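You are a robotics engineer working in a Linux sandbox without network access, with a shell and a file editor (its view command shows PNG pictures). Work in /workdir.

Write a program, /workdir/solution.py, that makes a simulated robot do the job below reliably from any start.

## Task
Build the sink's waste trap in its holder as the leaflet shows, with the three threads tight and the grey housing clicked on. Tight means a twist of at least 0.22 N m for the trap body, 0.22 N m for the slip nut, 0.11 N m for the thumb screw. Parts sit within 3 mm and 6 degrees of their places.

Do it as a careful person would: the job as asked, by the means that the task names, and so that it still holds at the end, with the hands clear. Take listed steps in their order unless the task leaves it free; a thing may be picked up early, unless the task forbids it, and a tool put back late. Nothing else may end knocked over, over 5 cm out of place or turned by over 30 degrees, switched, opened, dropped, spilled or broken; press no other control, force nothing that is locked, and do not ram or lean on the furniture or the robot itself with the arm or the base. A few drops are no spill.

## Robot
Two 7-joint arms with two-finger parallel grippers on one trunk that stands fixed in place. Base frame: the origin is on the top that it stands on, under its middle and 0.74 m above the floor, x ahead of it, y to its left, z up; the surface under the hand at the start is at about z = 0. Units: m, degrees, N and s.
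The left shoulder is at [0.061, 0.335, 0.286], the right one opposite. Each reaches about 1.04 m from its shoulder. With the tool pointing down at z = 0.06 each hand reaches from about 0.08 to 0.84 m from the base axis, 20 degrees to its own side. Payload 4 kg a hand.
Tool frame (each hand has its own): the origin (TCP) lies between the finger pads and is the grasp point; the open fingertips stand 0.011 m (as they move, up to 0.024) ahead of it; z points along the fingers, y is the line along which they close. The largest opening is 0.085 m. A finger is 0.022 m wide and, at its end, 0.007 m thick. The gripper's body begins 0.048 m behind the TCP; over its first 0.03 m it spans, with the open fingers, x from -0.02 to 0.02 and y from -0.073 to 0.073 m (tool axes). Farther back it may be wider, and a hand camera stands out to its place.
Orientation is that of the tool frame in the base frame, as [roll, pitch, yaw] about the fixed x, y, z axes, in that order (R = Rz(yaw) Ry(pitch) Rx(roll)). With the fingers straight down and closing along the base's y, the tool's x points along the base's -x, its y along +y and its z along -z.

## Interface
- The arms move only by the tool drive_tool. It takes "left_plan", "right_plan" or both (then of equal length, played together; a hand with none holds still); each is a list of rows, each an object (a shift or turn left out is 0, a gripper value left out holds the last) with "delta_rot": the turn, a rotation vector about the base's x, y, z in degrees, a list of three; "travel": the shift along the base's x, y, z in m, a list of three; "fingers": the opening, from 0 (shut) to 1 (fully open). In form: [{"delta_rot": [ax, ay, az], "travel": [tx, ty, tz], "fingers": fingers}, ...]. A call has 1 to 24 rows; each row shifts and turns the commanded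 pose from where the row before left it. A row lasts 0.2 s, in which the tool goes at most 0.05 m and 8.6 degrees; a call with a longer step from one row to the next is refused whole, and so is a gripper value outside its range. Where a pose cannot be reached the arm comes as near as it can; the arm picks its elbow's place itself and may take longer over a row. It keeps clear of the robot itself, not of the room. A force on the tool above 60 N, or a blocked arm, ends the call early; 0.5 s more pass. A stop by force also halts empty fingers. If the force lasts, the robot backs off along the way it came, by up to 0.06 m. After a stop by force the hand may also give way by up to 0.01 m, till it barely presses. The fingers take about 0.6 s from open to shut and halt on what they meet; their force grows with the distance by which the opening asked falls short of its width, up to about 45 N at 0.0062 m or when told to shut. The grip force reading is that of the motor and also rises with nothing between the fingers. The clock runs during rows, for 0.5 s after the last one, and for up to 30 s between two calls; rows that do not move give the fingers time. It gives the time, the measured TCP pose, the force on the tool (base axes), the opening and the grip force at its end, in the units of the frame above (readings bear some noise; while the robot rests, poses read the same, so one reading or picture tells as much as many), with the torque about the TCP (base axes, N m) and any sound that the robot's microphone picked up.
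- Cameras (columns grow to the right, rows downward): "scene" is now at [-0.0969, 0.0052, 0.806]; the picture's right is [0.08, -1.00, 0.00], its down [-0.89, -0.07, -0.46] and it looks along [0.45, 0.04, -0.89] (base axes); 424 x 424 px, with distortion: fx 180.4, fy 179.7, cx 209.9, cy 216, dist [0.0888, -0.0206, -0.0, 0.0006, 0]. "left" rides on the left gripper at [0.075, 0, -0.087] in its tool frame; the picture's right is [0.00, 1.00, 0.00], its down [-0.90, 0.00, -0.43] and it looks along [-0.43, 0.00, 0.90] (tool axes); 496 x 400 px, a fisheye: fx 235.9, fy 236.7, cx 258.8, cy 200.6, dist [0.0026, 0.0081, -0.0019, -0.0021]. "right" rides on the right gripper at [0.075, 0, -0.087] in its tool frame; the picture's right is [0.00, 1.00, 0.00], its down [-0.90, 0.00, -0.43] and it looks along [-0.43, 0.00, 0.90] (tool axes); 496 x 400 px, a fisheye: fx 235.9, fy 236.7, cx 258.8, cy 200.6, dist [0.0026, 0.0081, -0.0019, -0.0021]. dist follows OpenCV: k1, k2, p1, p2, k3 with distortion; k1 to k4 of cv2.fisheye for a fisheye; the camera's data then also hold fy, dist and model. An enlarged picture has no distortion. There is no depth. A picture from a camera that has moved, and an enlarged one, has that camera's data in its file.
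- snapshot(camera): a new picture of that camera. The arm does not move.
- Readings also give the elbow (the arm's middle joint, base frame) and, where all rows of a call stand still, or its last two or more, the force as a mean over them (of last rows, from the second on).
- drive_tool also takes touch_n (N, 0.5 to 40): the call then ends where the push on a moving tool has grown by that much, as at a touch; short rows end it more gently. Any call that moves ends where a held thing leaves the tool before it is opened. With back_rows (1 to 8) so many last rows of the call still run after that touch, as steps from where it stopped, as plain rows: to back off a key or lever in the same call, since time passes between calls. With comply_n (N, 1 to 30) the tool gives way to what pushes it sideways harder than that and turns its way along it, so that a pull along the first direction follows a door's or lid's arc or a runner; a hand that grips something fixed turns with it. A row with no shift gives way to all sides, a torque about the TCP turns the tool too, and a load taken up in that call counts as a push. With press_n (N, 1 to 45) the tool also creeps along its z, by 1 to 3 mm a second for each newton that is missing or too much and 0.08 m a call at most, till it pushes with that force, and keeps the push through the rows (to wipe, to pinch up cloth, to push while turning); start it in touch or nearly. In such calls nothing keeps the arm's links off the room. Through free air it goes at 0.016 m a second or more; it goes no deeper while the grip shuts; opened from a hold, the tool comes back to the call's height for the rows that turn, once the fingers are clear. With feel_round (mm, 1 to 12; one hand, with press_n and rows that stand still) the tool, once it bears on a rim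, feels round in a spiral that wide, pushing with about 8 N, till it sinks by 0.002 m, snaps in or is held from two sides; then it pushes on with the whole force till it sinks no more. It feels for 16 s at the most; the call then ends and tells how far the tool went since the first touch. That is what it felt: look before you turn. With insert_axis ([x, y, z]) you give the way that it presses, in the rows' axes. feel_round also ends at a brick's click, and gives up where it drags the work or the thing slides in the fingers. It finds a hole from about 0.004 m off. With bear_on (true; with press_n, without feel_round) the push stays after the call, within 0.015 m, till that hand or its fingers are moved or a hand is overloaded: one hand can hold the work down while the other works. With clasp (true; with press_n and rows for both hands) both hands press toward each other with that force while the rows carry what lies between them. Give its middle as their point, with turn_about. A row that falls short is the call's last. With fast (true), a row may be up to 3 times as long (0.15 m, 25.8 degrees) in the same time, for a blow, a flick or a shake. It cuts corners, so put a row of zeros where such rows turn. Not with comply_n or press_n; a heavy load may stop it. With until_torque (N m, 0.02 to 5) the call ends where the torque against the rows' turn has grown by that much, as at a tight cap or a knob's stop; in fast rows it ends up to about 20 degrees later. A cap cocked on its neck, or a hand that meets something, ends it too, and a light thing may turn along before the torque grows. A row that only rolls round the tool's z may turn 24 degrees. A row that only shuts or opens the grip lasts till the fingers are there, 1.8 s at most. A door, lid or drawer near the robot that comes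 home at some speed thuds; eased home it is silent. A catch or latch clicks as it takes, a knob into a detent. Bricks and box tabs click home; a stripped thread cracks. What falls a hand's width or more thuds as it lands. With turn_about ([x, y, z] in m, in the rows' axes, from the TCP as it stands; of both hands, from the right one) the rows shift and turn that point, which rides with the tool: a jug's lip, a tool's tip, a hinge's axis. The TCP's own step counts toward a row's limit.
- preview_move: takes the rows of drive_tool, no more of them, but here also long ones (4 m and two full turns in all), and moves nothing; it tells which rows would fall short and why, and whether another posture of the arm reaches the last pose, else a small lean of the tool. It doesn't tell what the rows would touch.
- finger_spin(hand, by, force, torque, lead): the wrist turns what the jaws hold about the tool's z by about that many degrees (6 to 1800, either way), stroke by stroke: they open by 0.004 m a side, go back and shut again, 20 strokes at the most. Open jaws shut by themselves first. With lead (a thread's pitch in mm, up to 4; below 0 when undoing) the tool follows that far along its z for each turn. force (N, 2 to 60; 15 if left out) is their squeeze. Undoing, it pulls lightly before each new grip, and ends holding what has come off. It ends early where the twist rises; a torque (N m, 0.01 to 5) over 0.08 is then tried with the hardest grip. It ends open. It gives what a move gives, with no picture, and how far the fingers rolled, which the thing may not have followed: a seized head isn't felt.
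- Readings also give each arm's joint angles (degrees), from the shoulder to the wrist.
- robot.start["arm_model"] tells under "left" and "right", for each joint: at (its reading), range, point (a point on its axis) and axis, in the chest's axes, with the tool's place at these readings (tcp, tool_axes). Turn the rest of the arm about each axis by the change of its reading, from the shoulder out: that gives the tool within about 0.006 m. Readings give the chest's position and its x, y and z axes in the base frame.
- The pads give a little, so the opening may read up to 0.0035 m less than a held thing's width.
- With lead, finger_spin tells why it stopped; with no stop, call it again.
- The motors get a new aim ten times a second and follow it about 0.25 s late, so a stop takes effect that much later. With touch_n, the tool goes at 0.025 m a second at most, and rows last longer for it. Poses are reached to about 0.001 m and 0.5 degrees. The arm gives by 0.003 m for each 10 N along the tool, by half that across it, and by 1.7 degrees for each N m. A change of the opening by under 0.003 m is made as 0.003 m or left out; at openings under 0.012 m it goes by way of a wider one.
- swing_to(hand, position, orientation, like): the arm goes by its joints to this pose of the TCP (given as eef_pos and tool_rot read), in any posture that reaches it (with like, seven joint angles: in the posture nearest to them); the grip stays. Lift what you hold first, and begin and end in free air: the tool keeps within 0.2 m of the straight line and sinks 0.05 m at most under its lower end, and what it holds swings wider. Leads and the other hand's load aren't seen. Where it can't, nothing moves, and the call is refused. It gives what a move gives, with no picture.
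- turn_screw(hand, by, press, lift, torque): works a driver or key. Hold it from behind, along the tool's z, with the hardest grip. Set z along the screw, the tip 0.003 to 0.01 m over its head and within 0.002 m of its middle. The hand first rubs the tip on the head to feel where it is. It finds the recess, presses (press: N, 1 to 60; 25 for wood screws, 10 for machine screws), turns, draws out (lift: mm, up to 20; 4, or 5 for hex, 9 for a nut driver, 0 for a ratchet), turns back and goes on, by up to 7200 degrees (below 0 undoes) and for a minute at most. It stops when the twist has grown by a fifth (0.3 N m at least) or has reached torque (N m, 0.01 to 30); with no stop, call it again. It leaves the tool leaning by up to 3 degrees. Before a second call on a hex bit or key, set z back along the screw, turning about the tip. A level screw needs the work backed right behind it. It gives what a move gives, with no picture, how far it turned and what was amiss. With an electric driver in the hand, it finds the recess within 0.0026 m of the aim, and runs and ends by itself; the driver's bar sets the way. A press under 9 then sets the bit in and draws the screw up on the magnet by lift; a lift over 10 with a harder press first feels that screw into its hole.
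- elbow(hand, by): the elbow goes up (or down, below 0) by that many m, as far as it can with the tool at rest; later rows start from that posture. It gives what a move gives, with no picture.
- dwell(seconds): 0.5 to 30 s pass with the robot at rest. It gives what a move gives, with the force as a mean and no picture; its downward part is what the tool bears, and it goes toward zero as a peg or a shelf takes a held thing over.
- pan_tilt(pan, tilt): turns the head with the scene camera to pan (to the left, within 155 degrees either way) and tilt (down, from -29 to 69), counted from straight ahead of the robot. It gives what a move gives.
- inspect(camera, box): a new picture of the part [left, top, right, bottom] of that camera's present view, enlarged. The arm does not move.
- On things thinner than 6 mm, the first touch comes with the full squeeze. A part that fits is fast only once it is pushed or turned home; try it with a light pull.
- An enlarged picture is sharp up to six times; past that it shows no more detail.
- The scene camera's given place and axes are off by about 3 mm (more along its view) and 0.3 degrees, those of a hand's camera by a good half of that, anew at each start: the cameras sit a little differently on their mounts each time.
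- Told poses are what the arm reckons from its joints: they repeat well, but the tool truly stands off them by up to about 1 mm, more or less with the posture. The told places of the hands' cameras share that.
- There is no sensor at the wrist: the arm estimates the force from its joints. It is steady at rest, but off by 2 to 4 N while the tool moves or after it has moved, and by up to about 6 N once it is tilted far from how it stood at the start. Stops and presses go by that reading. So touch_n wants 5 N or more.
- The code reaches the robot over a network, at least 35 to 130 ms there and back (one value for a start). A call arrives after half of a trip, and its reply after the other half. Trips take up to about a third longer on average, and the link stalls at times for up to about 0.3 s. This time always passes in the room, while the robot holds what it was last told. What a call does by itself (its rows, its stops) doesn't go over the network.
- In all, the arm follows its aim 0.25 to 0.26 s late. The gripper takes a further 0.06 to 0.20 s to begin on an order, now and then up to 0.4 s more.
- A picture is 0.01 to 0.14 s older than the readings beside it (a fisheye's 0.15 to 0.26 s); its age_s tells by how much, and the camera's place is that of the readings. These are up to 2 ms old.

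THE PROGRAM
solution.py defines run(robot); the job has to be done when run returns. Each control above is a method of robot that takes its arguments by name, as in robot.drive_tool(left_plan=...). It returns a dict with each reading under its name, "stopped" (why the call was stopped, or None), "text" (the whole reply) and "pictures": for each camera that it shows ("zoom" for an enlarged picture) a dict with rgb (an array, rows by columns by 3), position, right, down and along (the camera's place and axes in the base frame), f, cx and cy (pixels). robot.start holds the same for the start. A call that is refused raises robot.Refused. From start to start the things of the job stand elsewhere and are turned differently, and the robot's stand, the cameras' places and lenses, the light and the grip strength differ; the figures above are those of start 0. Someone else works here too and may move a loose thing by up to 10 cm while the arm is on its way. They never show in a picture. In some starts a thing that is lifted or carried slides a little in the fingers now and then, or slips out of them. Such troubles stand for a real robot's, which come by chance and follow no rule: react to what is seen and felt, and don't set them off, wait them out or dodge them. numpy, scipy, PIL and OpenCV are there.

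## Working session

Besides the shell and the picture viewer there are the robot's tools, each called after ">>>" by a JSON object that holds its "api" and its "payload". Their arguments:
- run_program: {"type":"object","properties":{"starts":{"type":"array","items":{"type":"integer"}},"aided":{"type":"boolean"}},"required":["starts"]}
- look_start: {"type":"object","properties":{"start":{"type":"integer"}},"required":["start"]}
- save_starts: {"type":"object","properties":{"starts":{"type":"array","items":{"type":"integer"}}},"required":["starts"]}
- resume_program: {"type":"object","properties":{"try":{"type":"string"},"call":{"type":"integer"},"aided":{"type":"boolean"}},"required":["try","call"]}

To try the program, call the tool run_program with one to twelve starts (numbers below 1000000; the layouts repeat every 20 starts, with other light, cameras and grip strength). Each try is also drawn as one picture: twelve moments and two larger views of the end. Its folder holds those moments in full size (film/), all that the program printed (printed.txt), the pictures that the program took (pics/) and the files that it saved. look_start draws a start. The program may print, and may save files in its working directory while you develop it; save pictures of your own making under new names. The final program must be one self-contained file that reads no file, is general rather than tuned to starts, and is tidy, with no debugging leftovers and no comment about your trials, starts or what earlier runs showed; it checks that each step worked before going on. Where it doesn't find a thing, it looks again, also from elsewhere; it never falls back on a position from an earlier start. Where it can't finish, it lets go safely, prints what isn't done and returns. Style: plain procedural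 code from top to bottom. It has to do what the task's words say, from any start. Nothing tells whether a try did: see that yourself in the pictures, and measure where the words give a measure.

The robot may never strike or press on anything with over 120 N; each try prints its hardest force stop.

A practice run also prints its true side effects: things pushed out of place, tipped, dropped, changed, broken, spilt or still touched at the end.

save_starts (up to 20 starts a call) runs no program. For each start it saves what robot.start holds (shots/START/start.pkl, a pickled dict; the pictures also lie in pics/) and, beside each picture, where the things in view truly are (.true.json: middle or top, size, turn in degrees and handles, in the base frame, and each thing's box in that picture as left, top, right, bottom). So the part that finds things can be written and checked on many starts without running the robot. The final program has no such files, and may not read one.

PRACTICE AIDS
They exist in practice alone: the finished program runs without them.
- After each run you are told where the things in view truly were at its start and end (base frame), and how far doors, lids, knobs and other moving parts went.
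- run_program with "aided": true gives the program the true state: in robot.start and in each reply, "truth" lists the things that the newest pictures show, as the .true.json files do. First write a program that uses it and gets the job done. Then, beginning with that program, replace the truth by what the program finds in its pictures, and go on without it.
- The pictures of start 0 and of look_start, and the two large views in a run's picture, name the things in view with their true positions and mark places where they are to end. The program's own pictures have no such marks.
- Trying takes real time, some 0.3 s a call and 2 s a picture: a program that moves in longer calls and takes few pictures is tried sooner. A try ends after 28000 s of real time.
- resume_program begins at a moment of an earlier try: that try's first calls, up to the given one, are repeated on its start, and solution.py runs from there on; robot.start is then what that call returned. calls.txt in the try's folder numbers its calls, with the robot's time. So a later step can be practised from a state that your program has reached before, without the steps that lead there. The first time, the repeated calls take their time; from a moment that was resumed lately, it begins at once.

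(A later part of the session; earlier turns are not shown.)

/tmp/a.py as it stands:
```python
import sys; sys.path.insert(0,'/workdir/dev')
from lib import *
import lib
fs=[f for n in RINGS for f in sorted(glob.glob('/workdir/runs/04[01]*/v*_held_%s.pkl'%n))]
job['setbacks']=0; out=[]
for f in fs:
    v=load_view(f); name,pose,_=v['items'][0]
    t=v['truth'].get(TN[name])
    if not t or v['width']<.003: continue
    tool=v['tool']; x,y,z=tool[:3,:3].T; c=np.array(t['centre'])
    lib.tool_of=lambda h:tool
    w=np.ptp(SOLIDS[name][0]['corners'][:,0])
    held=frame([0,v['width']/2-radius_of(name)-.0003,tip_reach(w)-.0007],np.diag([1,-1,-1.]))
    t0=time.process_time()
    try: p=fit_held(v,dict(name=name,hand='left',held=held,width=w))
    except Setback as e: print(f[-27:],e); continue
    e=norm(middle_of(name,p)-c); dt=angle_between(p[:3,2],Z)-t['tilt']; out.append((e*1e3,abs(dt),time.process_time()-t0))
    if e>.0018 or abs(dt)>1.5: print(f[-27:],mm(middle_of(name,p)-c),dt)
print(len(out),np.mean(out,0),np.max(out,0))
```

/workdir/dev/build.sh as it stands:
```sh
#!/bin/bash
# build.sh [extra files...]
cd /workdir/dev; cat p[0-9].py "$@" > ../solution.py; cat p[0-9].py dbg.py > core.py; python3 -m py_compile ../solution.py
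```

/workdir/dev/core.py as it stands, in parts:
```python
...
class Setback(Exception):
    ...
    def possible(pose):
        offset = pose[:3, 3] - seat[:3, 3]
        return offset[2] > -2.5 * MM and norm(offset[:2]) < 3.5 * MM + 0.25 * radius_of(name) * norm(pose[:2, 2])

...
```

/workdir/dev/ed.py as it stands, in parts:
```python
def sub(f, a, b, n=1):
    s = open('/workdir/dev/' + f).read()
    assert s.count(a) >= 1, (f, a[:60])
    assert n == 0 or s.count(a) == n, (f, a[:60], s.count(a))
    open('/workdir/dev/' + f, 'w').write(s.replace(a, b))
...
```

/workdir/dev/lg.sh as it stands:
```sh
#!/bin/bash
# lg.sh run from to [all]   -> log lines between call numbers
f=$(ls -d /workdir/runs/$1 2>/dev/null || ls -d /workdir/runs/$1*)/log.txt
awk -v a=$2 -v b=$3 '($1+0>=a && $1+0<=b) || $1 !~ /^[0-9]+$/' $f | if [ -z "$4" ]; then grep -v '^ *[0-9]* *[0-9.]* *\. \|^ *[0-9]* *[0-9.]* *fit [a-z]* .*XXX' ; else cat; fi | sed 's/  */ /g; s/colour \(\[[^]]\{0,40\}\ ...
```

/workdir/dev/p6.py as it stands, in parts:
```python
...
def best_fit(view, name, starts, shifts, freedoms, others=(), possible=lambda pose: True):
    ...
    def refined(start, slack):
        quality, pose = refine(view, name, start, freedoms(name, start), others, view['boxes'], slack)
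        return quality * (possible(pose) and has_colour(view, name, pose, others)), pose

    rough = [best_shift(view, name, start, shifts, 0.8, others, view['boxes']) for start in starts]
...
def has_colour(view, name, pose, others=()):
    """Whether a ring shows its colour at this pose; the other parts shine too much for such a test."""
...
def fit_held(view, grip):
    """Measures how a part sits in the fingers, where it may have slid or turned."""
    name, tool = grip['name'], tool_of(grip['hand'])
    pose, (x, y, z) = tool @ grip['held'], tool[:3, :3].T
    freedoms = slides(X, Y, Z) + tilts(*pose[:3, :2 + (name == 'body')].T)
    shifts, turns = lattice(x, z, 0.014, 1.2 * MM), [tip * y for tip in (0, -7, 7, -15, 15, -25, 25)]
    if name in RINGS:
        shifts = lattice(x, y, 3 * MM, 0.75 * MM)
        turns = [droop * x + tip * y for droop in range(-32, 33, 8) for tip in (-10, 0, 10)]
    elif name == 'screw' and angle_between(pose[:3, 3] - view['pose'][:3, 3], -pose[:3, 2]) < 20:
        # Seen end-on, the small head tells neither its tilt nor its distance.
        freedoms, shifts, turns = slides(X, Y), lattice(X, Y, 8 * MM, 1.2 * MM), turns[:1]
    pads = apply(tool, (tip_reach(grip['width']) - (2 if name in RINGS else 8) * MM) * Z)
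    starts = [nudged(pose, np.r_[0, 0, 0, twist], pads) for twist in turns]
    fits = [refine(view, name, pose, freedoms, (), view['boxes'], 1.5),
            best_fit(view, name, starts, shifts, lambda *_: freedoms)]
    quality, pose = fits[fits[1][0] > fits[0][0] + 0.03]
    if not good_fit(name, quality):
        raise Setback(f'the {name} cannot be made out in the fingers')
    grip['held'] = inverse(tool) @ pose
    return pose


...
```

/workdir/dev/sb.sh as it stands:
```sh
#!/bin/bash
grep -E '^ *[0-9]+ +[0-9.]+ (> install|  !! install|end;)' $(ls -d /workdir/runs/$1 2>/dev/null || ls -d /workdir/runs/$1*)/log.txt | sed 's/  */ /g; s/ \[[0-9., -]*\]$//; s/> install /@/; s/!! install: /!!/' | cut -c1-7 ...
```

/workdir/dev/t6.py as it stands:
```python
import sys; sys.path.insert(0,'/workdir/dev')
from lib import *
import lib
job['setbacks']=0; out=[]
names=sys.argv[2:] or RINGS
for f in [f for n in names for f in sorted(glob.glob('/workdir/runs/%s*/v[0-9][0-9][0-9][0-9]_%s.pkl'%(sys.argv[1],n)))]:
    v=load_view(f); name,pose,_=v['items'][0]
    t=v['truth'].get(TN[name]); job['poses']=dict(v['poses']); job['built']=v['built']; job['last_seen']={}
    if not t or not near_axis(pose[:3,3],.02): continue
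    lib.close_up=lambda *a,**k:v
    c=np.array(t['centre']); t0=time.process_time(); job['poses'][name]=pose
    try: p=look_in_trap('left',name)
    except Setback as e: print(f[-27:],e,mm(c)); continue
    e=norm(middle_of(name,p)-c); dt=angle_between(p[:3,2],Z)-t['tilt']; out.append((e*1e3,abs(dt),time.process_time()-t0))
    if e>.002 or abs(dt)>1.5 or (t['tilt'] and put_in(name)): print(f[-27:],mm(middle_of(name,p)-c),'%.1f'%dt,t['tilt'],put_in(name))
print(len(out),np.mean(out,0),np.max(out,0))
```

```bash
cd /workdir/dev; cat ed.py; python - <<'E'
from ed import *
sub('p6.py',"""    quality, pose = fits[fits[1][0] > fits[0][0] + 0.03]
""","""    quality, pose = fits[1] if fits[1][0] > fits[0][0] + 0.03 else fits[0]
""")
sub('p6.py',"""        return quality * (possible(pose) and has_colour(view, name, pose, others)), pose
""","""        return quality if possible(pose) and has_colour(view, name, pose, others) else 0.0, pose
""")
E
grep -n '\] \* (\|\] \* [a-z]\|) \* (name\|HANDS\[' p?.py; ./build.sh log.py; export OMP_NUM_THREADS=1; time python /tmp/a.py; time python t6.py '04[0-9]' | tail -15
```

```text
def sub(f, a, b, n=1):
    s = open('/workdir/dev/' + f).read()
    assert s.count(a) >= 1, (f, a[:60])
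    assert n == 0 or s.count(a) == n, (f, a[:60], s.count(a))
    open('/workdir/dev/' + f, 'w').write(s.replace(a, b))
def cut(f, start, end, new):
    s = open('/workdir/dev/' + f).read()
    assert s.count(start) == 1, (f, start, s.count(start))
    i = s.index(start); k = s.index(end, i + len(start)) if end else len(s)
    open('/workdir/dev/' + f, 'w').write(s[:i] + new + s[k:])
p1.py:140:    options = [np.r_[a, bend, ball_joint(rest)[0]] * joint_signs(hand) for a in ball_joint(upper)]
p1.py:214:    return HANDS[hand == 'left']
p1.py:228:    own = SIDE[hand] * posts[:, 1] == 0.33
p1.py:275:    rows = [{'travel': (shift / count).tolist(), 'delta_rot': (twist / count).tolist()}] * count
p1.py:276:    rows += [{'travel': [0, 0, 0]}] * rest
p2.py:21:        flat = flat / spread * a * (1 + k[0] * a ** 2 + k[1] * a ** 4 + k[2] * a ** 6 + k[3] * a ** 8)
p2.py:26:            flat = flat * (1 + k[0] * r2 + k[1] * r2 ** 2)
p2.py:27:    return view['middle'] + view['f'] * flat
p2.py:126:    rays = points[:, None] + unit(eye - points)[:, None] * steps[:, None]
p2.py:201:    return a[inside][:, None] * first + b[inside][:, None] * second
p2.py:209:    lines = pixels[:, None] + offsets[:, None] * normals[:, None]
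p4.py:92:            way = [start, *[firsts[i]] * (i > 0), *middle, *[lasts[k]] * (k > 0), goal]
p5.py:113:        return [frame(RAIL * Z)] + [frame()] * handled
p5.py:200:    likely = (share > LEAST_SHARE.get(name, 0.17)) & (view['shore'] * view['cell'] < 0.04) & (hidden == 0)
p5.py:206:    for x, y, radius in taken + list(job['bystanders'][:, :3]) * (name in job['last_seen']):
p5.py:255:    things |= (sizes[:, cv2.CC_STAT_AREA] * view['cell'] ** 2 < 0.004)[holes]
p7.py:47:    hanging = [turn(about_z(yaw)[:, 1], 17) for yaw in range(0, 360, 30)] * (name in RINGS)
p7.py:192:    tool = shifted(tool, (seen - pose)[:3, 3] * (quality > 0.35))
tart6/v0301_held_washer.pkl [-1.3 -0.3 -0.7] 4.003238483570417
65 [0.8802 0.4121 0.703 ] [1.524  4.0032 0.8313]
s/041_start8/v0142_seal.pkl [-1.0 0.9 0.8] 4.5 0 True
040_start1/v0349_washer.pkl [-1.0 0.3 -0.6] 2.8 18 False
040_start1/v0364_washer.pkl [-1.8 0.4 0.8] 3.3 0 True
041_start3/v0346_washer.pkl [-0.5 0.2 1.6] 6.2 0 True
041_start4/v0292_washer.pkl [1.2 0.7 -2.2] -4.1 15 True
041_start5/v0299_washer.pkl [-1.5 0.3 0.8] 3.8 0 True
041_start6/v0316_washer.pkl [-2.0 -0.0 2.8] 7.8 0 True
041_start8/v0361_washer.pkl [0.0 0.7 2.6] 3.2 0 True
040_start1/v0486_gasket.pkl [-0.9 0.7 -0.0] 0.1 3 True
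040_start1/v0492_gasket.pkl [-0.7 0.7 -0.6] 1.1 3 True
041_start4/v0404_gasket.pkl [0.9 0.5 0.1] 0.2 2 True
041_start5/v0449_gasket.pkl [0.1 1.3 -2.8] 3.5 2 True
041_start6/v0445_gasket.pkl [-0.6 -0.1 -0.1] 0.2 2 True
041_start6/v0454_gasket.pkl [-0.4 -0.3 -0.1] 0.2 2 True
29 [1.3834 2.1374 1.0546] [3.3991 7.8096 1.4572]
real	0m49.539s
user	0m46.802s
sys	0m0.472s

real	0m33.051s
user	0m31.685s
sys	0m0.367s
```

```bash
cd /workdir/dev; for s in 9 10; do ./sb.sh 042_start$s; done; grep -n 'install seal' /workdir/runs/042_start9/log.txt /workdir/runs/042_start10/log.txt; W=200 ./lg.sh 042_start9 100 200 | head -60
```

```text
54@cup;86@seal;97 !!the fingers did not get hold of the seal;99@seal;126 end; real 224 cpu 50;
54@cup;86@seal;97 !!the fingers did not get hold of the seal;99@seal;127 end; real 222 cpu 49;
/workdir/runs/042_start9/log.txt:137:  86   193.4 > install seal
/workdir/runs/042_start9/log.txt:158:  99   215.9 > install seal
/workdir/runs/042_start10/log.txt:137:  86   193.1 > install seal
/workdir/runs/042_start10/log.txt:158:  99   223.4 > install seal
 106 233.1 found seal [247.7 105.4 9.0] tilt 0.0 yaw 0
 106 233.1 missing []
 108 237.7 > look_at left seal
 109 237.7 fit seal q=0.87 [247.9 106.2 9.0] tilt 0.0 yaw 0 | TRUE [248.0 106.0 11.0] tilt 0 yaw -17.0 z [9.0 13.0] err [-0.1 0.2 -0.0]
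 109 237.7 < look_at [247.9 106.2 9.0] tilt 0.0 yaw 0
 109 237.7 > pick_up seal right lean 0 w 3.7 room 25.0
 115 257.9 > look_at right seal
 116 257.9 fit seal q=0.82 [247.8 106.3 9.0] tilt 0.0 yaw 0 | TRUE [248.0 106.0 11.0] tilt 0 yaw -17.0 z [9.0 13.0] err [-0.2 0.3 -0.0]
 116 257.9 < look_at [247.8 106.3 9.0] tilt 0.0 yaw 0
 122 268.0 > set_in seal right lean 0 w 3.7 room 25.0
 122 268.0 > line_up seal right lean 0 w 3.7 room 25.0
 126 273.9 Traceback (most recent call last):
 File "solution.py", line 2235, in run
 else: _run(robot)
 ~~~~^^^^^^^
 File "solution.py", line 2098, in run
 if not persist(install, name):
 ~~~~~~~^^^^^^^^^^^^^^^
 File "solution.py", line 2050, in persist
 step(*arguments)
 ~~~~^^^^^^^^^^^^
 File "solution.py", line 2211, in install
 return _install(name)
 File "solution.py", line 2182, in wrapper
 try: r = fn(*a, **k)
 ~~^^^^^^^^^
 File "solution.py", line 2033, in install
 set_in(fetch(name))
 ~~~~~~^^^^^^^^^^^^^
 File "solution.py", line 2182, in wrapper
 try: r = fn(*a, **k)
 ~~^^^^^^^^^
 File "solution.py", line 1905, in set_in
 line_up(grip)
 ~~~~~~~^^^^^^
 File "solution.py", line 2182, in wrapper
 try: r = fn(*a, **k)
 ~~^^^^^^^^^
 File "solution.py", line 1861, in line_up
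 pose = fit_held(close_up(hand, (name, tool_of(hand) @ grip['held']), margin=0.014), grip)
 File "solution.py", line 2172, in fit_held
 L['held'] = True; pose = _fit_held(view, grip)
 ~~~~~~~~~^^^^^^^^^^^^
 File "solution.py", line 1522, in fit_held
 quality, pose = fits[fits[1][0] > fits[0][0] + 0.03]
 ~~~~^^^^^^^^^^^^^^^^^^^^^^^^^^^^^^^^
TypeError: list indices must be integers or slices, not numpy.bool

 126 273.9 end; real 224 cpu 50
```

>>> {"api": "run_program", "payload": {"starts": [3,5], "aided": true}}

```text
start 3: the program ran to its end; ended at 1194 s after 520 calls; force stops 0; side effects: none; picture: runs/043_start3/film.png
truly, at the start (base frame, m): trap cup middle [0.237, -0.078, 0.031], turned 62.0 degrees; cup seal middle [0.225, 0.107, 0.011], turned -90.0 degrees; dip tube middle [0.222, -0.235, 0.03], turned -8.0 degrees; inlet pipe middle [0.119, 0.221, 0.048], turned -156.0 degrees; pipe washer middle [0.31, 0.107, 0.012], turned -90.0 degrees; waste gasket middle [0.395, 0.108, 0.011], turned -90.0 degrees; waste strainer middle [0.195, 0.321, 0.006], turned -61.0 degrees; trap body middle [0.349, -0.217, 0.025], turned -106.0 degrees; slip nut middle [0.597, 0.273, 0.012], turned -34.0 degrees; waste housing middle [0.404, 0.262, 0.023], turned -142.0 degrees; thumb screw middle [0.386, 0.023, 0.01], turned -122.0 degrees; trap leaflet middle [0.595, 0.004, 0.133], turned -90.0 degrees; screw block middle [0.288, 0.265, 0.011], turned -90.0 degrees; seal rest middle [0.31, 0.107, 0.005], turned -90.0 degrees; soap grate middle [0.378, -0.355, 0.007], turned -86.0 degrees; short flask middle [0.438, -0.435, 0.04], turned -90.0 degrees
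truly, at the end (base frame, m): trap cup middle [0.349, -0.05, 0.043], turned 30.0 degrees; cup seal middle [0.349, -0.051, 0.059], turned -78.0 degrees; dip tube middle [0.349, -0.051, 0.067], turned -5.0 degrees; inlet pipe middle [0.349, -0.05, 0.145], turned -155.0 degrees; pipe washer middle [0.349, -0.05, 0.146], turned -87.0 degrees; waste gasket middle [0.396, 0.107, 0.011], turned -90.0 degrees; waste strainer middle [0.195, 0.321, 0.006], turned -61.0 degrees; trap body middle [0.35, -0.067, 0.102], turned -86.0 degrees; slip nut middle [0.349, -0.05, 0.141], turned -53.0 degrees; waste housing middle [0.349, -0.05, 0.198], turned -141.0 degrees; thumb screw middle [0.386, 0.023, 0.01], turned -122.0 degrees; bamboo tray middle [0.308, 0.75, 0.018], turned -90.0 degrees; stone stand middle [0.323, -0.632, 0.011], turned -90.0 degrees; black collar middle [0.258, -0.435, 0.013], turned -90.0 degrees; tall flask middle [0.438, -0.835, 0.055], turned -90.0 degrees; bristle head middle [0.443, -0.735, 0.023], turned -90.0 degrees
Setback: the fingers did not get hold of the seal.
Setback: the washer sits too high.
Setback: the fingers did not get hold of the washer.
Setback: the hand did not get to its place.
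Setback: the hand did not get to its place.
Setback: the hand did not get to its place.
Setback: the hand did not get to its place.
Setback: the hand did not get to its place.
Setback: the hand did not get to its place.
Setback: the hand did not get to its place.
Setback: the hand did not get to its place.
Not done: housing, gasket, strainer, screw.

start 5: the program ran to its end; ended at 1145 s after 504 calls; force stops 0; side effects: none; picture: runs/043_start5/film.png
truly, at the start (base frame, m): trap cup middle [0.19, -0.104, 0.031], turned -75.0 degrees; cup seal middle [0.181, 0.244, 0.011], turned -93.0 degrees; dip tube middle [0.045, 0.107, 0.03], turned -121.0 degrees; inlet pipe middle [0.051, 0.453, 0.048], turned 153.0 degrees; pipe washer middle [0.266, 0.239, 0.012], turned -93.0 degrees; waste gasket middle [0.351, 0.235, 0.011], turned -93.0 degrees; waste strainer middle [0.124, 0.037, 0.006], turned -92.0 degrees; trap body middle [0.333, -0.029, 0.025], turned 112.0 degrees; slip nut middle [0.132, 0.133, 0.012], turned 114.0 degrees; waste housing middle [0.209, 0.319, 0.023], turned 89.0 degrees; thumb screw middle [0.091, 0.248, 0.01], turned 132.0 degrees; trap leaflet middle [0.511, 0.108, 0.133], turned -88.0 degrees; seal rest middle [0.266, 0.239, 0.005], turned -93.0 degrees; screw block middle [0.188, 0.415, 0.011], turned -90.0 degrees; soap grate middle [0.278, -0.205, 0.007], turned -86.0 degrees; short flask middle [0.338, -0.285, 0.04], turned -90.0 degrees
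truly, at the end (base frame, m): trap cup middle [0.248, 0.101, 0.043], turned -30.0 degrees; cup seal middle [0.248, 0.101, 0.059], turned -92.0 degrees; inlet pipe middle [0.248, 0.101, 0.145], turned 63.0 degrees; pipe washer middle [0.248, 0.101, 0.146], turned -90.0 degrees; waste gasket middle [0.352, 0.237, 0.011], turned -93.0 degrees; waste strainer middle [0.124, 0.037, 0.006], turned -92.0 degrees; trap body middle [0.259, 0.088, 0.102], turned -47.0 degrees; slip nut middle [0.248, 0.101, 0.141], turned 95.0 degrees; waste housing middle [0.248, 0.101, 0.198], turned 89.0 degrees; thumb screw middle [0.091, 0.248, 0.01], turned 132.0 degrees; long pump tube middle [0.308, -0.814, 0.07], turned -90.0 degrees; short pump tube middle [0.308, -0.866, 0.085], turned -90.0 degrees; tall flask middle [0.338, -0.685, 0.055], turned -90.0 degrees; pump block middle [0.308, -0.84, 0.047], turned -90.0 degrees; bristle head middle [0.343, -0.585, 0.023], turned -90.0 degrees; bamboo tray middle [0.208, 0.9, 0.018], turned -90.0 degrees
Setback: the housing does not go in.
Setback: the hand did not get to its place.
Setback: the hand did not get to its place.
Setback: the hand did not get to its place.
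Setback: the hand did not get to its place.
Setback: the hand did not get to its place.
Setback: the hand did not get to its place.
Setback: the hand did not get to its place.
Not done: housing, gasket, strainer, screw.
```

```bash
cd /workdir/dev; for s in 3 5; do ./sb.sh 043_start$s; done; grep -n 'click_housing' /workdir/runs/043_start3/log.txt | head -2; n=$(grep -m1 '> click_housing' /workdir/runs/043_start3/log.txt | awk '{print $1}'); W=220 ./lg.sh 043_start3 $n $((n+22)) all
```

```text
55@cup;90@seal;98 !!the fingers did not get hold of the seal;100@seal;138@tube;169@body;255@pipe;284@washer;315 !!the washer sits too high;317@washer;332 !!the fingers did not get hold of the washer;334@washer;337@nut;389@housing;425 !!the hand did not get to its place;427@housing;438 !!the hand did not get to its place;440@housing;451 !!the hand did not get to its place;453@housing;464 !!the hand did not get to its place;466@housing;477 !!the hand did not get to its place;479@housing;490 !!the hand did not get to its place;492@housing;503 !!the hand did not get to its place;505@housing;516 !!the hand did not get to its place;520 end; real 676 cpu 109;
58@cup;94@seal;126@tube;151@body;232@pipe;286@washer;317@nut;371@housing;395 !!the housing does not go in;397@housing;422 !!the hand did not get to its place;424@housing;435 !!the hand did not get to its place;437@housing;448 !!the hand did not get to its place;450@housing;461 !!the hand did not get to its place;463@housing;474 !!the hand did not get to its place;476@housing;487 !!the hand did not get to its place;489@housing;500 !!the hand did not get to its place;504 end; real 685 cpu 120;
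625: 415   993.3   > click_housing 
640: 425  1016.6     !! click_housing: the hand did not get to its place 
 415 993.3 . inspec - {'camera': 'left', 'box': [207, 154, 319, 266]}
 415 993.3 fit housing q=0.82 [348.0 -49.0 176.4] tilt 0.0 yaw 0 | TRUE [349.0 -50.0 199.0] tilt 0 yaw -142.0 z [176.0 222.0] err [-1.0 1.0 0.4]
 415 993.3 < look_in_trap [348.0 -49.0 176.4] tilt 0.0 yaw 0 
 415 993.3 > click_housing 
 415 993.3 > stand_over_trap housing
 416 999.9 . swing_ l -> [347.8 -49.5 299.1] F[-0.6 0.7 2. ] w75.6 j7 127 cpu 2.0
 417 1001.0 . drive_ l 3r -> [347.8 -49.5 299.0] F[-0.7 0.8 2. ] w75.6 j7 127
 417 1001.0 > look_in_trap left housing
 418 1001.0 . inspec - {'camera': 'left', 'box': [211, 146, 307, 242]}
 418 1001.0 fit housing q=0.79 [348.2 -48.3 176.6] tilt 0.0 yaw 0 | TRUE [349.0 -50.0 199.0] tilt 0 yaw -142.0 z [176.0 222.0] err [-0.8 1.7 0.6]
 418 1001.0 < look_in_trap [348.2 -48.3 176.6] tilt 0.0 yaw 0 
 419 1004.3 . drive_ l 1r f=0.0 -> [347.7 -49.5 298.9] F[-0.4 0.7 1.8] w0.0 j7 128 cpu 1.9
 420 1005.9 . drive_ l 5r -> [348.0 -47.8 262.3] F[-0.8 -0.8 3.3] w0.0 j7 127
 421 1009.4 . drive_ l 15r {'touch_n': 6} -> [348.2 -48.6 236.1] F[ 0. -0.1 6.3] w0.0 j7 128
 422 1011.2 . drive_ l 6r {'press_n': 15, 'insert_axis': [0, 0, -1]} -> [348.8 -49.1 235.7] F[-0.6 1. 15.7] w0.0 j7 128
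 423 1012.9 . drive_ l 6r {'press_n': 22, 'insert_axis': [0, 0, -1]} -> [349.1 -50.0 235.5] F[-1.8 1.7 21.5] w0.0 j7 128
 424 1014.7 . drive_ l 6r {'press_n': 30, 'insert_axis': [0, 0, -1]} -> [349.5 -50.8 234.4] F[-2.4 2.3 29.5] w0.0 j7 128 HEARD snap
 425 1016.6 . drive_ l 7r -> [346.5 -45.8 289.8] F[-0.1 -0.5 -0.7] w0.0 j7 127
 425 1016.6 !! click_housing: the hand did not get to its place 
 425 1016.6 !! install: the hand did not get to its place 
 425 1016.6 > withdraw 
 426 1018.1 . drive_ l 1r f=8.0 -> [346.5 -45.8 289.7] F[-0.1 -0.5 -0.6] w8.0 j7 127
 427 1021.2 . drive_ l 13r {'touch_n': 15} -> [346.7 -45.7 349.9] F[-0.1 0.6 -0.1] w8.0 j7 127
 427 1021.2 > install housing
 427 1021.2 > click_housing 
 427 1021.2 > stand_over_trap housing
 428 1022.5 . swing_ l -> [347.9 -49.8 298.2] F[-0.6 -0.6 3.6] w8.0 j7 127
 429 1023.7 . drive_ l 3r -> [348.0 -49.7 298.6] F[-0.7 -0.6 3.8] w8.0 j7 127
 429 1023.7 > look_in_trap left housing
 430 1023.7 . inspec - {'camera': 'left', 'box': [210, 145, 307, 242]}
 430 1023.7 fit housing q=0.78 [348.2 -49.0 175.6] tilt 0.0 yaw 0 | TRUE [349.0 -50.0 198.0] tilt 0 yaw -142.0 z [175.0 221.0] err [-0.8 1.0 0.6]
 430 1023.7 < look_in_trap [348.2 -49.0 175.6] tilt 0.0 yaw 0 
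 431 1026.6 . drive_ l 1r f=0.0 -> [348.0 -49.7 298.5] F[-0.6 -0.5 3.8] w0.0 j7 127 cpu 1.9
 432 1028.2 . drive_ l 5r -> [347.8 -48.8 261.9] F[-0.8 -0.4 1.6] w0.0 j7 127
 433 1031.7 . drive_ l 15r {'touch_n': 6} -> [347.7 -49.2 234.8] F[0.6 0.5 5.6] w0.0 j7 127
 434 1033.5 . drive_ l 6r {'press_n': 15, 'insert_axis': [0, 0, -1]} -> [348.0 -49.7 234.6] F[ 0. 1.3 14.5] w0.0 j7 127
 435 1035.2 . drive_ l 6r {'press_n': 22, 'insert_axis': [0, 0, -1]} -> [348.9 -50.7 234.6] F[-1.1 2. 21.9] w0.0 j7 127
 436 1037.0 . drive_ l 6r {'press_n': 30, 'insert_axis': [0, 0, -1]} -> [349.1 -52.0 234.6] F[-1.3 3.3 29.7] w0.0 j7 127
 437 1038.8 . drive_ l 6r {'press_n': 38, 'insert_axis': [0, 0, -1]} -> [349.6 -52.1 234.5] F[-2.1 3.5 37.9] w0.0 j7 127
```

```bash
cd /workdir/dev; W=200 ./lg.sh 043_start3 90 100 all; echo; W=200 ./lg.sh 043_start3 300 337 all
```

```text
 90 195.2 . inspec - {'camera': 'right', 'box': [194, 155, 323, 285]}
 90 195.2 fit cup q=0.76 [347.2 -49.6 12.6] tilt 0.0 yaw 0 | TRUE [348.0 -50.0 43.0] tilt 0 yaw 27.0 z [12.0 74.0] err [-0.8 0.4 0.6]
 90 195.2 < look_in_trap [347.2 -49.6 12.6] tilt 0.0 yaw 0 
 90 195.2 > install seal
 90 195.2 > pick_up seal right lean 0 w 3.7 room 25.0
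 91 199.3 . drive_ r 12r {'touch_n': 15} -> [347.3 -50.8 161.4] F[ 0.3 1.2 -0.1] w75.2 j7 74
 92 200.5 . drive_ r 1r f=14.7 -> [347.3 -50.8 161.3] F[ 0.4 1.1 -0.1] w14.4 j7 74
 93 202.4 . swing_ r -> [231.0 132.5 107.0] F[1.9 2. 2.3] w14.4 j7 94
 94 203.5 . drive_ r 3r -> [231.3 132.4 107.2] F[1.9 1.8 2.2] w14.4 j7 94
 94 203.5 > look_at right seal
 95 203.5 . inspec - {'camera': 'right', 'box': [178, 134, 278, 234]}
 95 203.5 fit seal q=0.82 [224.5 106.5 9.0] tilt 0.0 yaw 0 | TRUE [225.0 107.0 11.0] tilt 0 yaw -90.0 z [9.0 13.0] err [-0.5 -0.5 -0.0]
 95 203.5 < look_at [224.5 106.5 9.0] tilt 0.0 yaw 0
 96 207.2 . drive_ r 14r {'touch_n': 10} -> [231.6 132.7 36.7] F[-0.4 2.1 2.7] w14.4 j7 93
 97 208.4 . drive_ r 3r {'touch_n': 7} -> [231.8 131.8 33.3] F[-1.3 1.6 2.7] w14.4 j7 93
 98 209.5 . drive_ r 1r f=0.0 -> [231.7 132.8 33.3] F[-1.5 1.2 2.2] w0.0 j7 93
 98 209.5 !! pick_up: the fingers did not get hold of the seal
 98 209.5 !! install: the fingers did not get hold of the seal
 98 209.5 > withdraw 
 99 210.5 . drive_ r 1r f=8.0 -> [231.7 132.8 33.3] F[-1.5 1.2 2.1] w8.0 j7 93
 100 213.4 . drive_ r 12r {'touch_n': 15} -> [231.0 132.3 93.4] F[0.8 2.9 0.1] w8.0 j7 94
 100 213.4 > install seal
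 100 213.4 > look_where_left seal
 100 213.4 > look_down 

 300 686.8 . swing_ l -> [335.9 -37.8 242.2] F[-0.1 2.3 0.5] w7.6 j7 82
 301 688.0 . drive_ l 3r -> [336.0 -37.4 242.4] F[-0.1 2.2 0.6] w7.2 j7 82
 302 688.0 . inspec - {'camera': 'left', 'box': [179, 185, 282, 288]}
 302 688.0 held washer q=0.82 [347.1 -48.5 220.4] tilt 9.2 yaw 0 moved [-0.7 0.8 2.0] | TRUE [348.0 -49.0 223.0] tilt 10 yaw -87.0 z [216.0 229.0] err [-0.9 1.0 0.4]
 303 689.8 . drive_ l 2r {'touch_n': 8} -> [335.4 -43.0 242.2] F[0.1 0.1 1. ] w7.6 j7 77
 304 690.9 . drive_ l 3r {'touch_n': 8} -> [334.9 -41.8 228.2] F[-0.2 0. 2.3] w7.2 j7 77
 305 692.1 . drive_ l 3r -> [334.9 -42.0 228.7] F[-0.2 0. 2.3] w7.2 j7 77
 306 692.1 . inspec - {'camera': 'left', 'box': [171, 147, 293, 270]}
 306 692.1 held washer q=0.81 [346.6 -49.5 205.0] tilt 0.2 yaw 1 moved [0.4 -0.1 -0.3] | TRUE [347.0 -51.0 208.0] tilt 1 yaw -87.0 z [205.0 211.0] err [-0.4 1.5 0.1]
 307 694.8 . drive_ l 6r -> [335.8 -41.6 220.2] F[-0.1 0.1 1.6] w7.2 j7 77
 308 696.2 . drive_ l 4r -> [335.9 -42.4 220.5] F[-0.8 0.5 1.3] w7.2 j7 77
 309 697.5 . drive_ l 4r -> [335.9 -41.5 220.5] F[-0.6 -0.1 1. ] w7.2 j7 77
 310 698.9 . drive_ l 4r -> [334.8 -41.5 220.3] F[-0.5 -0.4 1. ] w7.2 j7 77
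 311 700.2 . drive_ l 4r -> [335.0 -41.7 220.7] F[-0.5 -0.4 0.2] w7.2 j7 76
 312 701.2 . drive_ l 2r {'touch_n': 6} -> [335.1 -42.0 219.6] F[-0.3 -0.8 0.9] w7.2 j7 76
 312 701.2 > let_go left 
 313 702.1 . drive_ l 1r f=14.7 -> [335.1 -42.0 219.5] F[-0.5 -0.6 1.4] w14.4 j7 76
 314 704.3 . drive_ l 8r -> [334.7 -46.1 269.4] F[-0.3 0.9 -0.4] w14.4 j7 77
 314 704.3 > look_in_trap left washer
 315 704.3 . inspec - {'camera': 'left', 'box': [193, 141, 276, 223]}
 315 704.3 fit washer q=0.85 [347.3 -49.4 186.8] tilt 14.3 yaw 2 | TRUE [347.0 -50.0 189.0] tilt 14 yaw -88.0 z [180.0 199.0] err [-0.3 1.0 0.7]
 315 704.3 < look_in_trap [347.3 -49.4 186.8] tilt 14.3 yaw 2
 315 704.3 !! install: the washer sits too high
 315 704.3 > withdraw 
 316 706.5 . drive_ l 1r f=14.4 -> [334.7 -46.1 269.4] F[-0.3 0.9 -0.4] w14.4 j7 77
 317 709.4 . drive_ l 12r {'touch_n': 15} -> [333.1 -50.0 329.8] F[ 0.5 -0.1 -2.1] w14.4 j7 78
 317 709.4 > install washer
 317 709.4 > pick_up washer right lean 14 w 3.8 room 25.0
 318 710.4 . drive_ r 1r f=14.7 -> [157.6 -694.0 309.0] F[1.5 3.4 1. ] w14.8 j7 1
 319 714.2 . swing_ l -> [477.3 409.0 321.9] F[-0.9 -1.3 0.5] w14.4 j7 39
 320 717.8 . swing_ l -> [156.8 694.2 309.4] F[ 1.5 -1.1 2. ] w14.4 j7 2
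 321 721.2 . swing_ r -> [440.1 -440.8 299.4] F[-0.1 1.5 0.9] w14.8 j7 24
 322 724.4 . swing_ r -> [365.4 -48.7 289.1] F[0.3 1.1 0.9] w14.8 j7 47
 323 725.5 . drive_ r 3r -> [365.4 -48.8 289.2] F[0.2 1.1 1. ] w14.8 j7 47
 323 725.5 > look_in_trap right washer
 324 725.5 . inspec - {'camera': 'right', 'box': [194, 140, 277, 223]}
 324 725.5 fit washer q=0.88 [346.9 -50.5 186.0] tilt 14.4 yaw 1 | TRUE [347.0 -50.0 189.0] tilt 14 yaw -88.0 z [180.0 199.0] err [-0.7 -0.1 -0.1]
 324 725.5 < look_in_trap [346.9 -50.5 186.0] tilt 14.4 yaw 1
 325 730.5 . drive_ r 15r {'touch_n': 10} -> [365.2 -50.4 216.9] F[0.5 2.2 2.8] w14.8 j7 47
 326 731.8 . drive_ r 4r -> [365.1 -50.5 217.0] F[0.5 1.4 0.6] w14.8 j7 47
 327 733.2 . drive_ r 4r -> [365.2 -49.2 217.2] F[1.7 1.3 0.2] w14.8 j7 46
 328 734.5 . drive_ r 4r -> [364.1 -50.7 217.3] F[1.9 3.6 0.5] w14.8 j7 47
 329 735.9 . drive_ r 4r -> [365.2 -49.4 216.9] F[1.5 1.6 2.2] w14.8 j7 47
 330 737.2 . drive_ r 4r -> [364.5 -49.9 217.1] F[3.2 2.3 3.9] w14.8 j7 46
 331 738.4 . drive_ r 3r {'touch_n': 7} -> [365.0 -49.1 216.6] F[2.5 3.1 8.3] w14.8 j7 47
 332 739.5 . drive_ r 1r f=0.0 -> [365.5 -49.4 216.7] F[1.6 2.1 9.3] w0.0 j7 47
 332 739.5 !! pick_up: the fingers did not get hold of the washer
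 332 739.5 !! install: the fingers did not get hold of the washer
 332 739.5 > withdraw 
 333 740.9 . drive_ r 1r f=8.0 -> [365.4 -49.6 217.2] F[2.2 2.1 1.2] w8.0 j7 47
 334 743.8 . drive_ r 12r {'touch_n': 15} -> [364.4 -50.2 272.3] F[-0.3 4. -0.8] w8.0 j7 47
 334 743.8 > install washer
 334 743.8 > look_where_left washer
 334 743.8 > stand_over_trap washer
 335 749.1 . swing_ r -> [347.7 -49.7 259.5] F[1.1 2.7 1.6] w8.0 j7 135
 336 750.2 . drive_ r 3r -> [347.7 -49.7 259.3] F[1. 2.7 1.7] w8.0 j7 135
 336 750.2 > look_in_trap right washer
 337 750.2 . inspec - {'camera': 'right', 'box': [216, 151, 298, 234]}
 337 750.2 fit washer q=0.86 [346.2 -50.2 144.1] tilt 3.3 yaw -0 | TRUE [348.0 -50.0 146.0] tilt 0 yaw -88.0 z [143.0 149.0] err [-2.0 -0.2 1.1]
 337 750.2 < look_in_trap [346.2 -50.2 144.1] tilt 3.3 yaw -0
 337 750.2 > install nut
 337 750.2 > pick_up nut left lean 15 w 50.0 room 11.7
```

```bash
cd /workdir/dev; W=250 ./lg.sh 043_start5 371 412 all
```

```text
 371 889.6 . inspec - {'camera': 'right', 'box': [180, 158, 336, 314]}
 371 889.6 fit nut q=0.36 [248.1 100.0 128.6] tilt 0.0 yaw 0 | TRUE [248.0 100.0 141.0] tilt 0 yaw 93.0 z [129.0 153.0] err [0.1 0.0 -0.3]
 371 889.6 < look_in_trap [248.1 100.0 128.6] tilt 0.0 yaw 0 
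 371 889.6 > install housing
 371 889.6 > pick_up housing right lean 15 w 57.8 room 25.0
 372 893.1 . drive_ r 1r f=75.8 -> [247.9 100.3 216.6] F[-2.1 -0.7 -0.9] w75.7 j7 -37 cpu 2.5
 373 894.4 . swing_ r -> [249.9 101.2 246.9] F[-1.4 1.5 -0.5] w75.7 j7 -33
 374 901.1 . swing_ r -> [220.8 312.7 124.1] F[-0.9 2. 2.3] w75.7 j7 85
 375 902.2 . drive_ r 3r -> [220.8 312.7 124.3] F[-0.9 1.9 2.3] w75.7 j7 85
 375 902.2 > look_at right housing
 376 902.2 . inspec - {'camera': 'right', 'box': [211, 150, 312, 251]}
 376 902.2 fit housing q=0.82 [209.3 318.8 0.0] tilt 0.0 yaw 0 | TRUE [209.0 319.0 23.0] tilt 0 yaw 89.0 z [0.0 46.0] err [0.3 -0.2 0.0]
 376 902.2 < look_at [209.3 318.8 0.0] tilt 0.0 yaw 0 
 377 906.4 . drive_ r 15r {'touch_n': 10} -> [211.5 317.3 55.2] F[-1. 2.6 0.7] w75.7 j7 86
 378 907.7 . drive_ r 4r -> [212.3 317.3 54.0] F[-0.9 1.9 0.1] w75.7 j7 86
 379 908.9 . drive_ r 3r {'touch_n': 7} -> [211.3 317.6 50.0] F[-1. 2.5 0.6] w75.7 j7 86
 380 910.0 . drive_ r 1r f=47.8 -> [211.2 317.6 50.1] F[-1.1 2.4 1.3] w57.7 j7 86
 381 910.8 . drive_ r 1r -> [211.3 317.6 55.1] F[-0.4 0.9 0.4] w57.7 j7 86
 382 912.8 . drive_ r 7r -> [217.2 313.8 110.1] F[-0.3 2.5 0.4] w57.7 j7 85
 382 912.8 > set_in housing right lean 15 w 57.8 room 25.0
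 382 912.8 > line_up housing right lean 15 w 57.8 room 25.0
 383 915.0 . swing_ r -> [249.4 98.8 297.7] F[0.5 2.1 0.3] w57.7 j7 97
 384 916.1 . swing_ r -> [250.1 98.8 267.9] F[-1.3 2. 1.3] w57.7 j7 98
 385 917.2 . drive_ r 3r -> [250.1 98.8 267.8] F[-1.4 2.1 1.4] w57.7 j7 98
 386 917.2 . inspec - {'camera': 'right', 'box': [189, 168, 336, 315]}
 386 917.2 held housing q=0.82 [248.3 99.4 217.7] tilt 0.6 yaw -0 moved [0.0 -0.8 -0.0] | TRUE [248.0 100.0 240.0] tilt 0 yaw 89.0 z [217.0 263.0] err [0.0 -0.6 0.7]
 387 919.5 . drive_ r 1r {'touch_n': 8} -> [249.9 100.4 268.1] F[-0.3 2.3 1.5] w57.7 j7 98
 388 920.6 . drive_ r 3r {'touch_n': 8} -> [249.9 101.0 254.3] F[-0.7 2.7 0.6] w57.7 j7 99
 389 921.8 . drive_ r 3r -> [249.9 100.9 254.2] F[-1.2 2.5 1.1] w57.7 j7 98
 390 921.8 . inspec - {'camera': 'right', 'box': [203, 186, 317, 300]}
 390 921.8 held housing q=0.83 [247.3 101.1 204.3] tilt 0.7 yaw -0 moved [0.1 0.1 0.2] | TRUE [248.0 102.0 227.0] tilt 1 yaw 89.0 z [204.0 250.0] err [-0.5 -0.7 0.3]
 391 925.1 . drive_ r 5r -> [249.7 100.7 247.8] F[-1.3 2.2 1.3] w57.7 j7 99 cpu 1.7
 392 926.5 . drive_ r 4r -> [250.0 101.5 246.8] F[-1.4 2.3 0.9] w57.7 j7 99
 392 926.5 > lower housing right lean 15 w 57.8 room 25.0 
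 393 928.2 . drive_ r 12r {'touch_n': 6} -> [250.3 102.2 242.9] F[-1. 2.4 2.2] w57.7 j7 99 STOP r6 the force on the tool changed by as much as was asked; the commanded pose now lies on the row's line, as far along as the tool got
 393 928.2 < lower 193.0 
 394 945.4 . drive_ r 3r {'press_n': 8, 'feel_round': 4, 'insert_axis': [0, 0, -1]} -> [250.9 101.4 242.7] F[-2. 2.5 7. ] w57.7 j7 99 M[-0.44, 0.19, 0.09] ['the right tool went since the first touch: [0.0005, -0.0008, -0.0001]']
 394 945.4 > lower housing right lean 15 w 57.8 room 25.0 
 395 946.7 . drive_ r 10r {'touch_n': 6} -> [251.2 101.1 242.4] F[-0.8 2.6 0.6] w57.7 j7 99 STOP r4 the force on the tool changed by as much as was asked; the commanded pose now lies on the row's line, as far along as the tool got
 395 946.7 < lower 192.5 
 395 946.7 !! set_in: the housing does not go in 
 395 946.7 !! install: the housing does not go in 
 395 946.7 > withdraw 
 396 947.4 . drive_ r 1r -> [251.2 100.8 249.1] F[-0.7 1.8 -1. ] w57.7 j7 99
 397 949.4 . drive_ r 7r -> [256.6 97.0 301.8] F[-0.8 2. 0.8] w57.7 j7 97
 397 949.4 > install housing
 397 949.4 > set_in housing right lean 15 w 57.8 room 25.0
 397 949.4 > line_up housing right lean 15 w 57.8 room 25.0
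 398 950.5 . swing_ r -> [250.2 99.1 267.2] F[-0.7 2.3 -0.7] w57.7 j7 98
 399 951.6 . drive_ r 3r -> [250.3 99.0 267.4] F[-0.8 2.3 -0.7] w57.7 j7 98
 400 951.6 . inspec - {'camera': 'right', 'box': [187, 168, 336, 316]}
 400 951.6 held housing q=0.81 [249.2 99.0 217.9] tilt 2.0 yaw 0 moved [1.0 -0.6 0.4] | TRUE [249.0 100.0 241.0] tilt 2 yaw 89.0 z [217.0 264.0] err [-0.3 -0.4 -0.1]
 401 953.9 . drive_ r 1r {'touch_n': 8} -> [249.8 99.9 268.2] F[-0.9 2.8 -0.2] w57.7 j7 100
 402 955.0 . drive_ r 3r {'touch_n': 8} -> [249.9 99.7 253.7] F[0.1 2.5 1.3] w57.7 j7 101
 403 956.2 . drive_ r 3r -> [250.0 99.8 254.1] F[0.1 2.5 1.4] w57.7 j7 101
 404 956.2 . inspec - {'camera': 'right', 'box': [204, 188, 318, 303]}
 404 956.2 held housing q=0.83 [247.6 101.1 204.6] tilt 0.1 yaw 0 moved [-0.1 -0.1 -0.1] | TRUE [248.0 101.0 227.0] tilt 1 yaw 89.0 z [204.0 250.0] err [-0.4 0.1 0.6]
 405 959.5 . drive_ r 5r -> [250.5 100.4 246.1] F[-0.9 2.8 1.7] w57.7 j7 101 cpu 1.7
 406 960.9 . drive_ r 4r -> [250.5 99.3 246.3] F[-1.3 2.8 0.5] w57.7 j7 101
 407 962.2 . drive_ r 4r -> [251.0 100.3 246.7] F[-0.4 3.2 1. ] w57.7 j7 101
 408 963.6 . drive_ r 4r -> [251.0 100.3 246.7] F[-0.4 3.2 1.1] w57.7 j7 101
 409 965.0 . drive_ r 4r -> [250.8 99.5 246.4] F[0.8 2.8 1.5] w57.7 j7 102
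 409 965.0 > lower housing right lean 17 w 57.8 room 25.0 
 410 967.9 . drive_ r 12r {'touch_n': 6} -> [251.1 100.0 225.8] F[0.1 1.6 6.9] w57.7 j7 102
 410 967.9 < lower 176.3 
 410 967.9 > let_go right 
 411 969.3 . drive_ r 1r f=75.8 -> [251.1 99.9 225.9] F[-0.5 2.2 1. ] w75.7 j7 102
 412 971.5 . drive_ r 8r -> [257.0 95.1 271.6] F[-1.3 2.7 1.3] w75.7 j7 101
 412 971.5 > look_in_trap right housing
```

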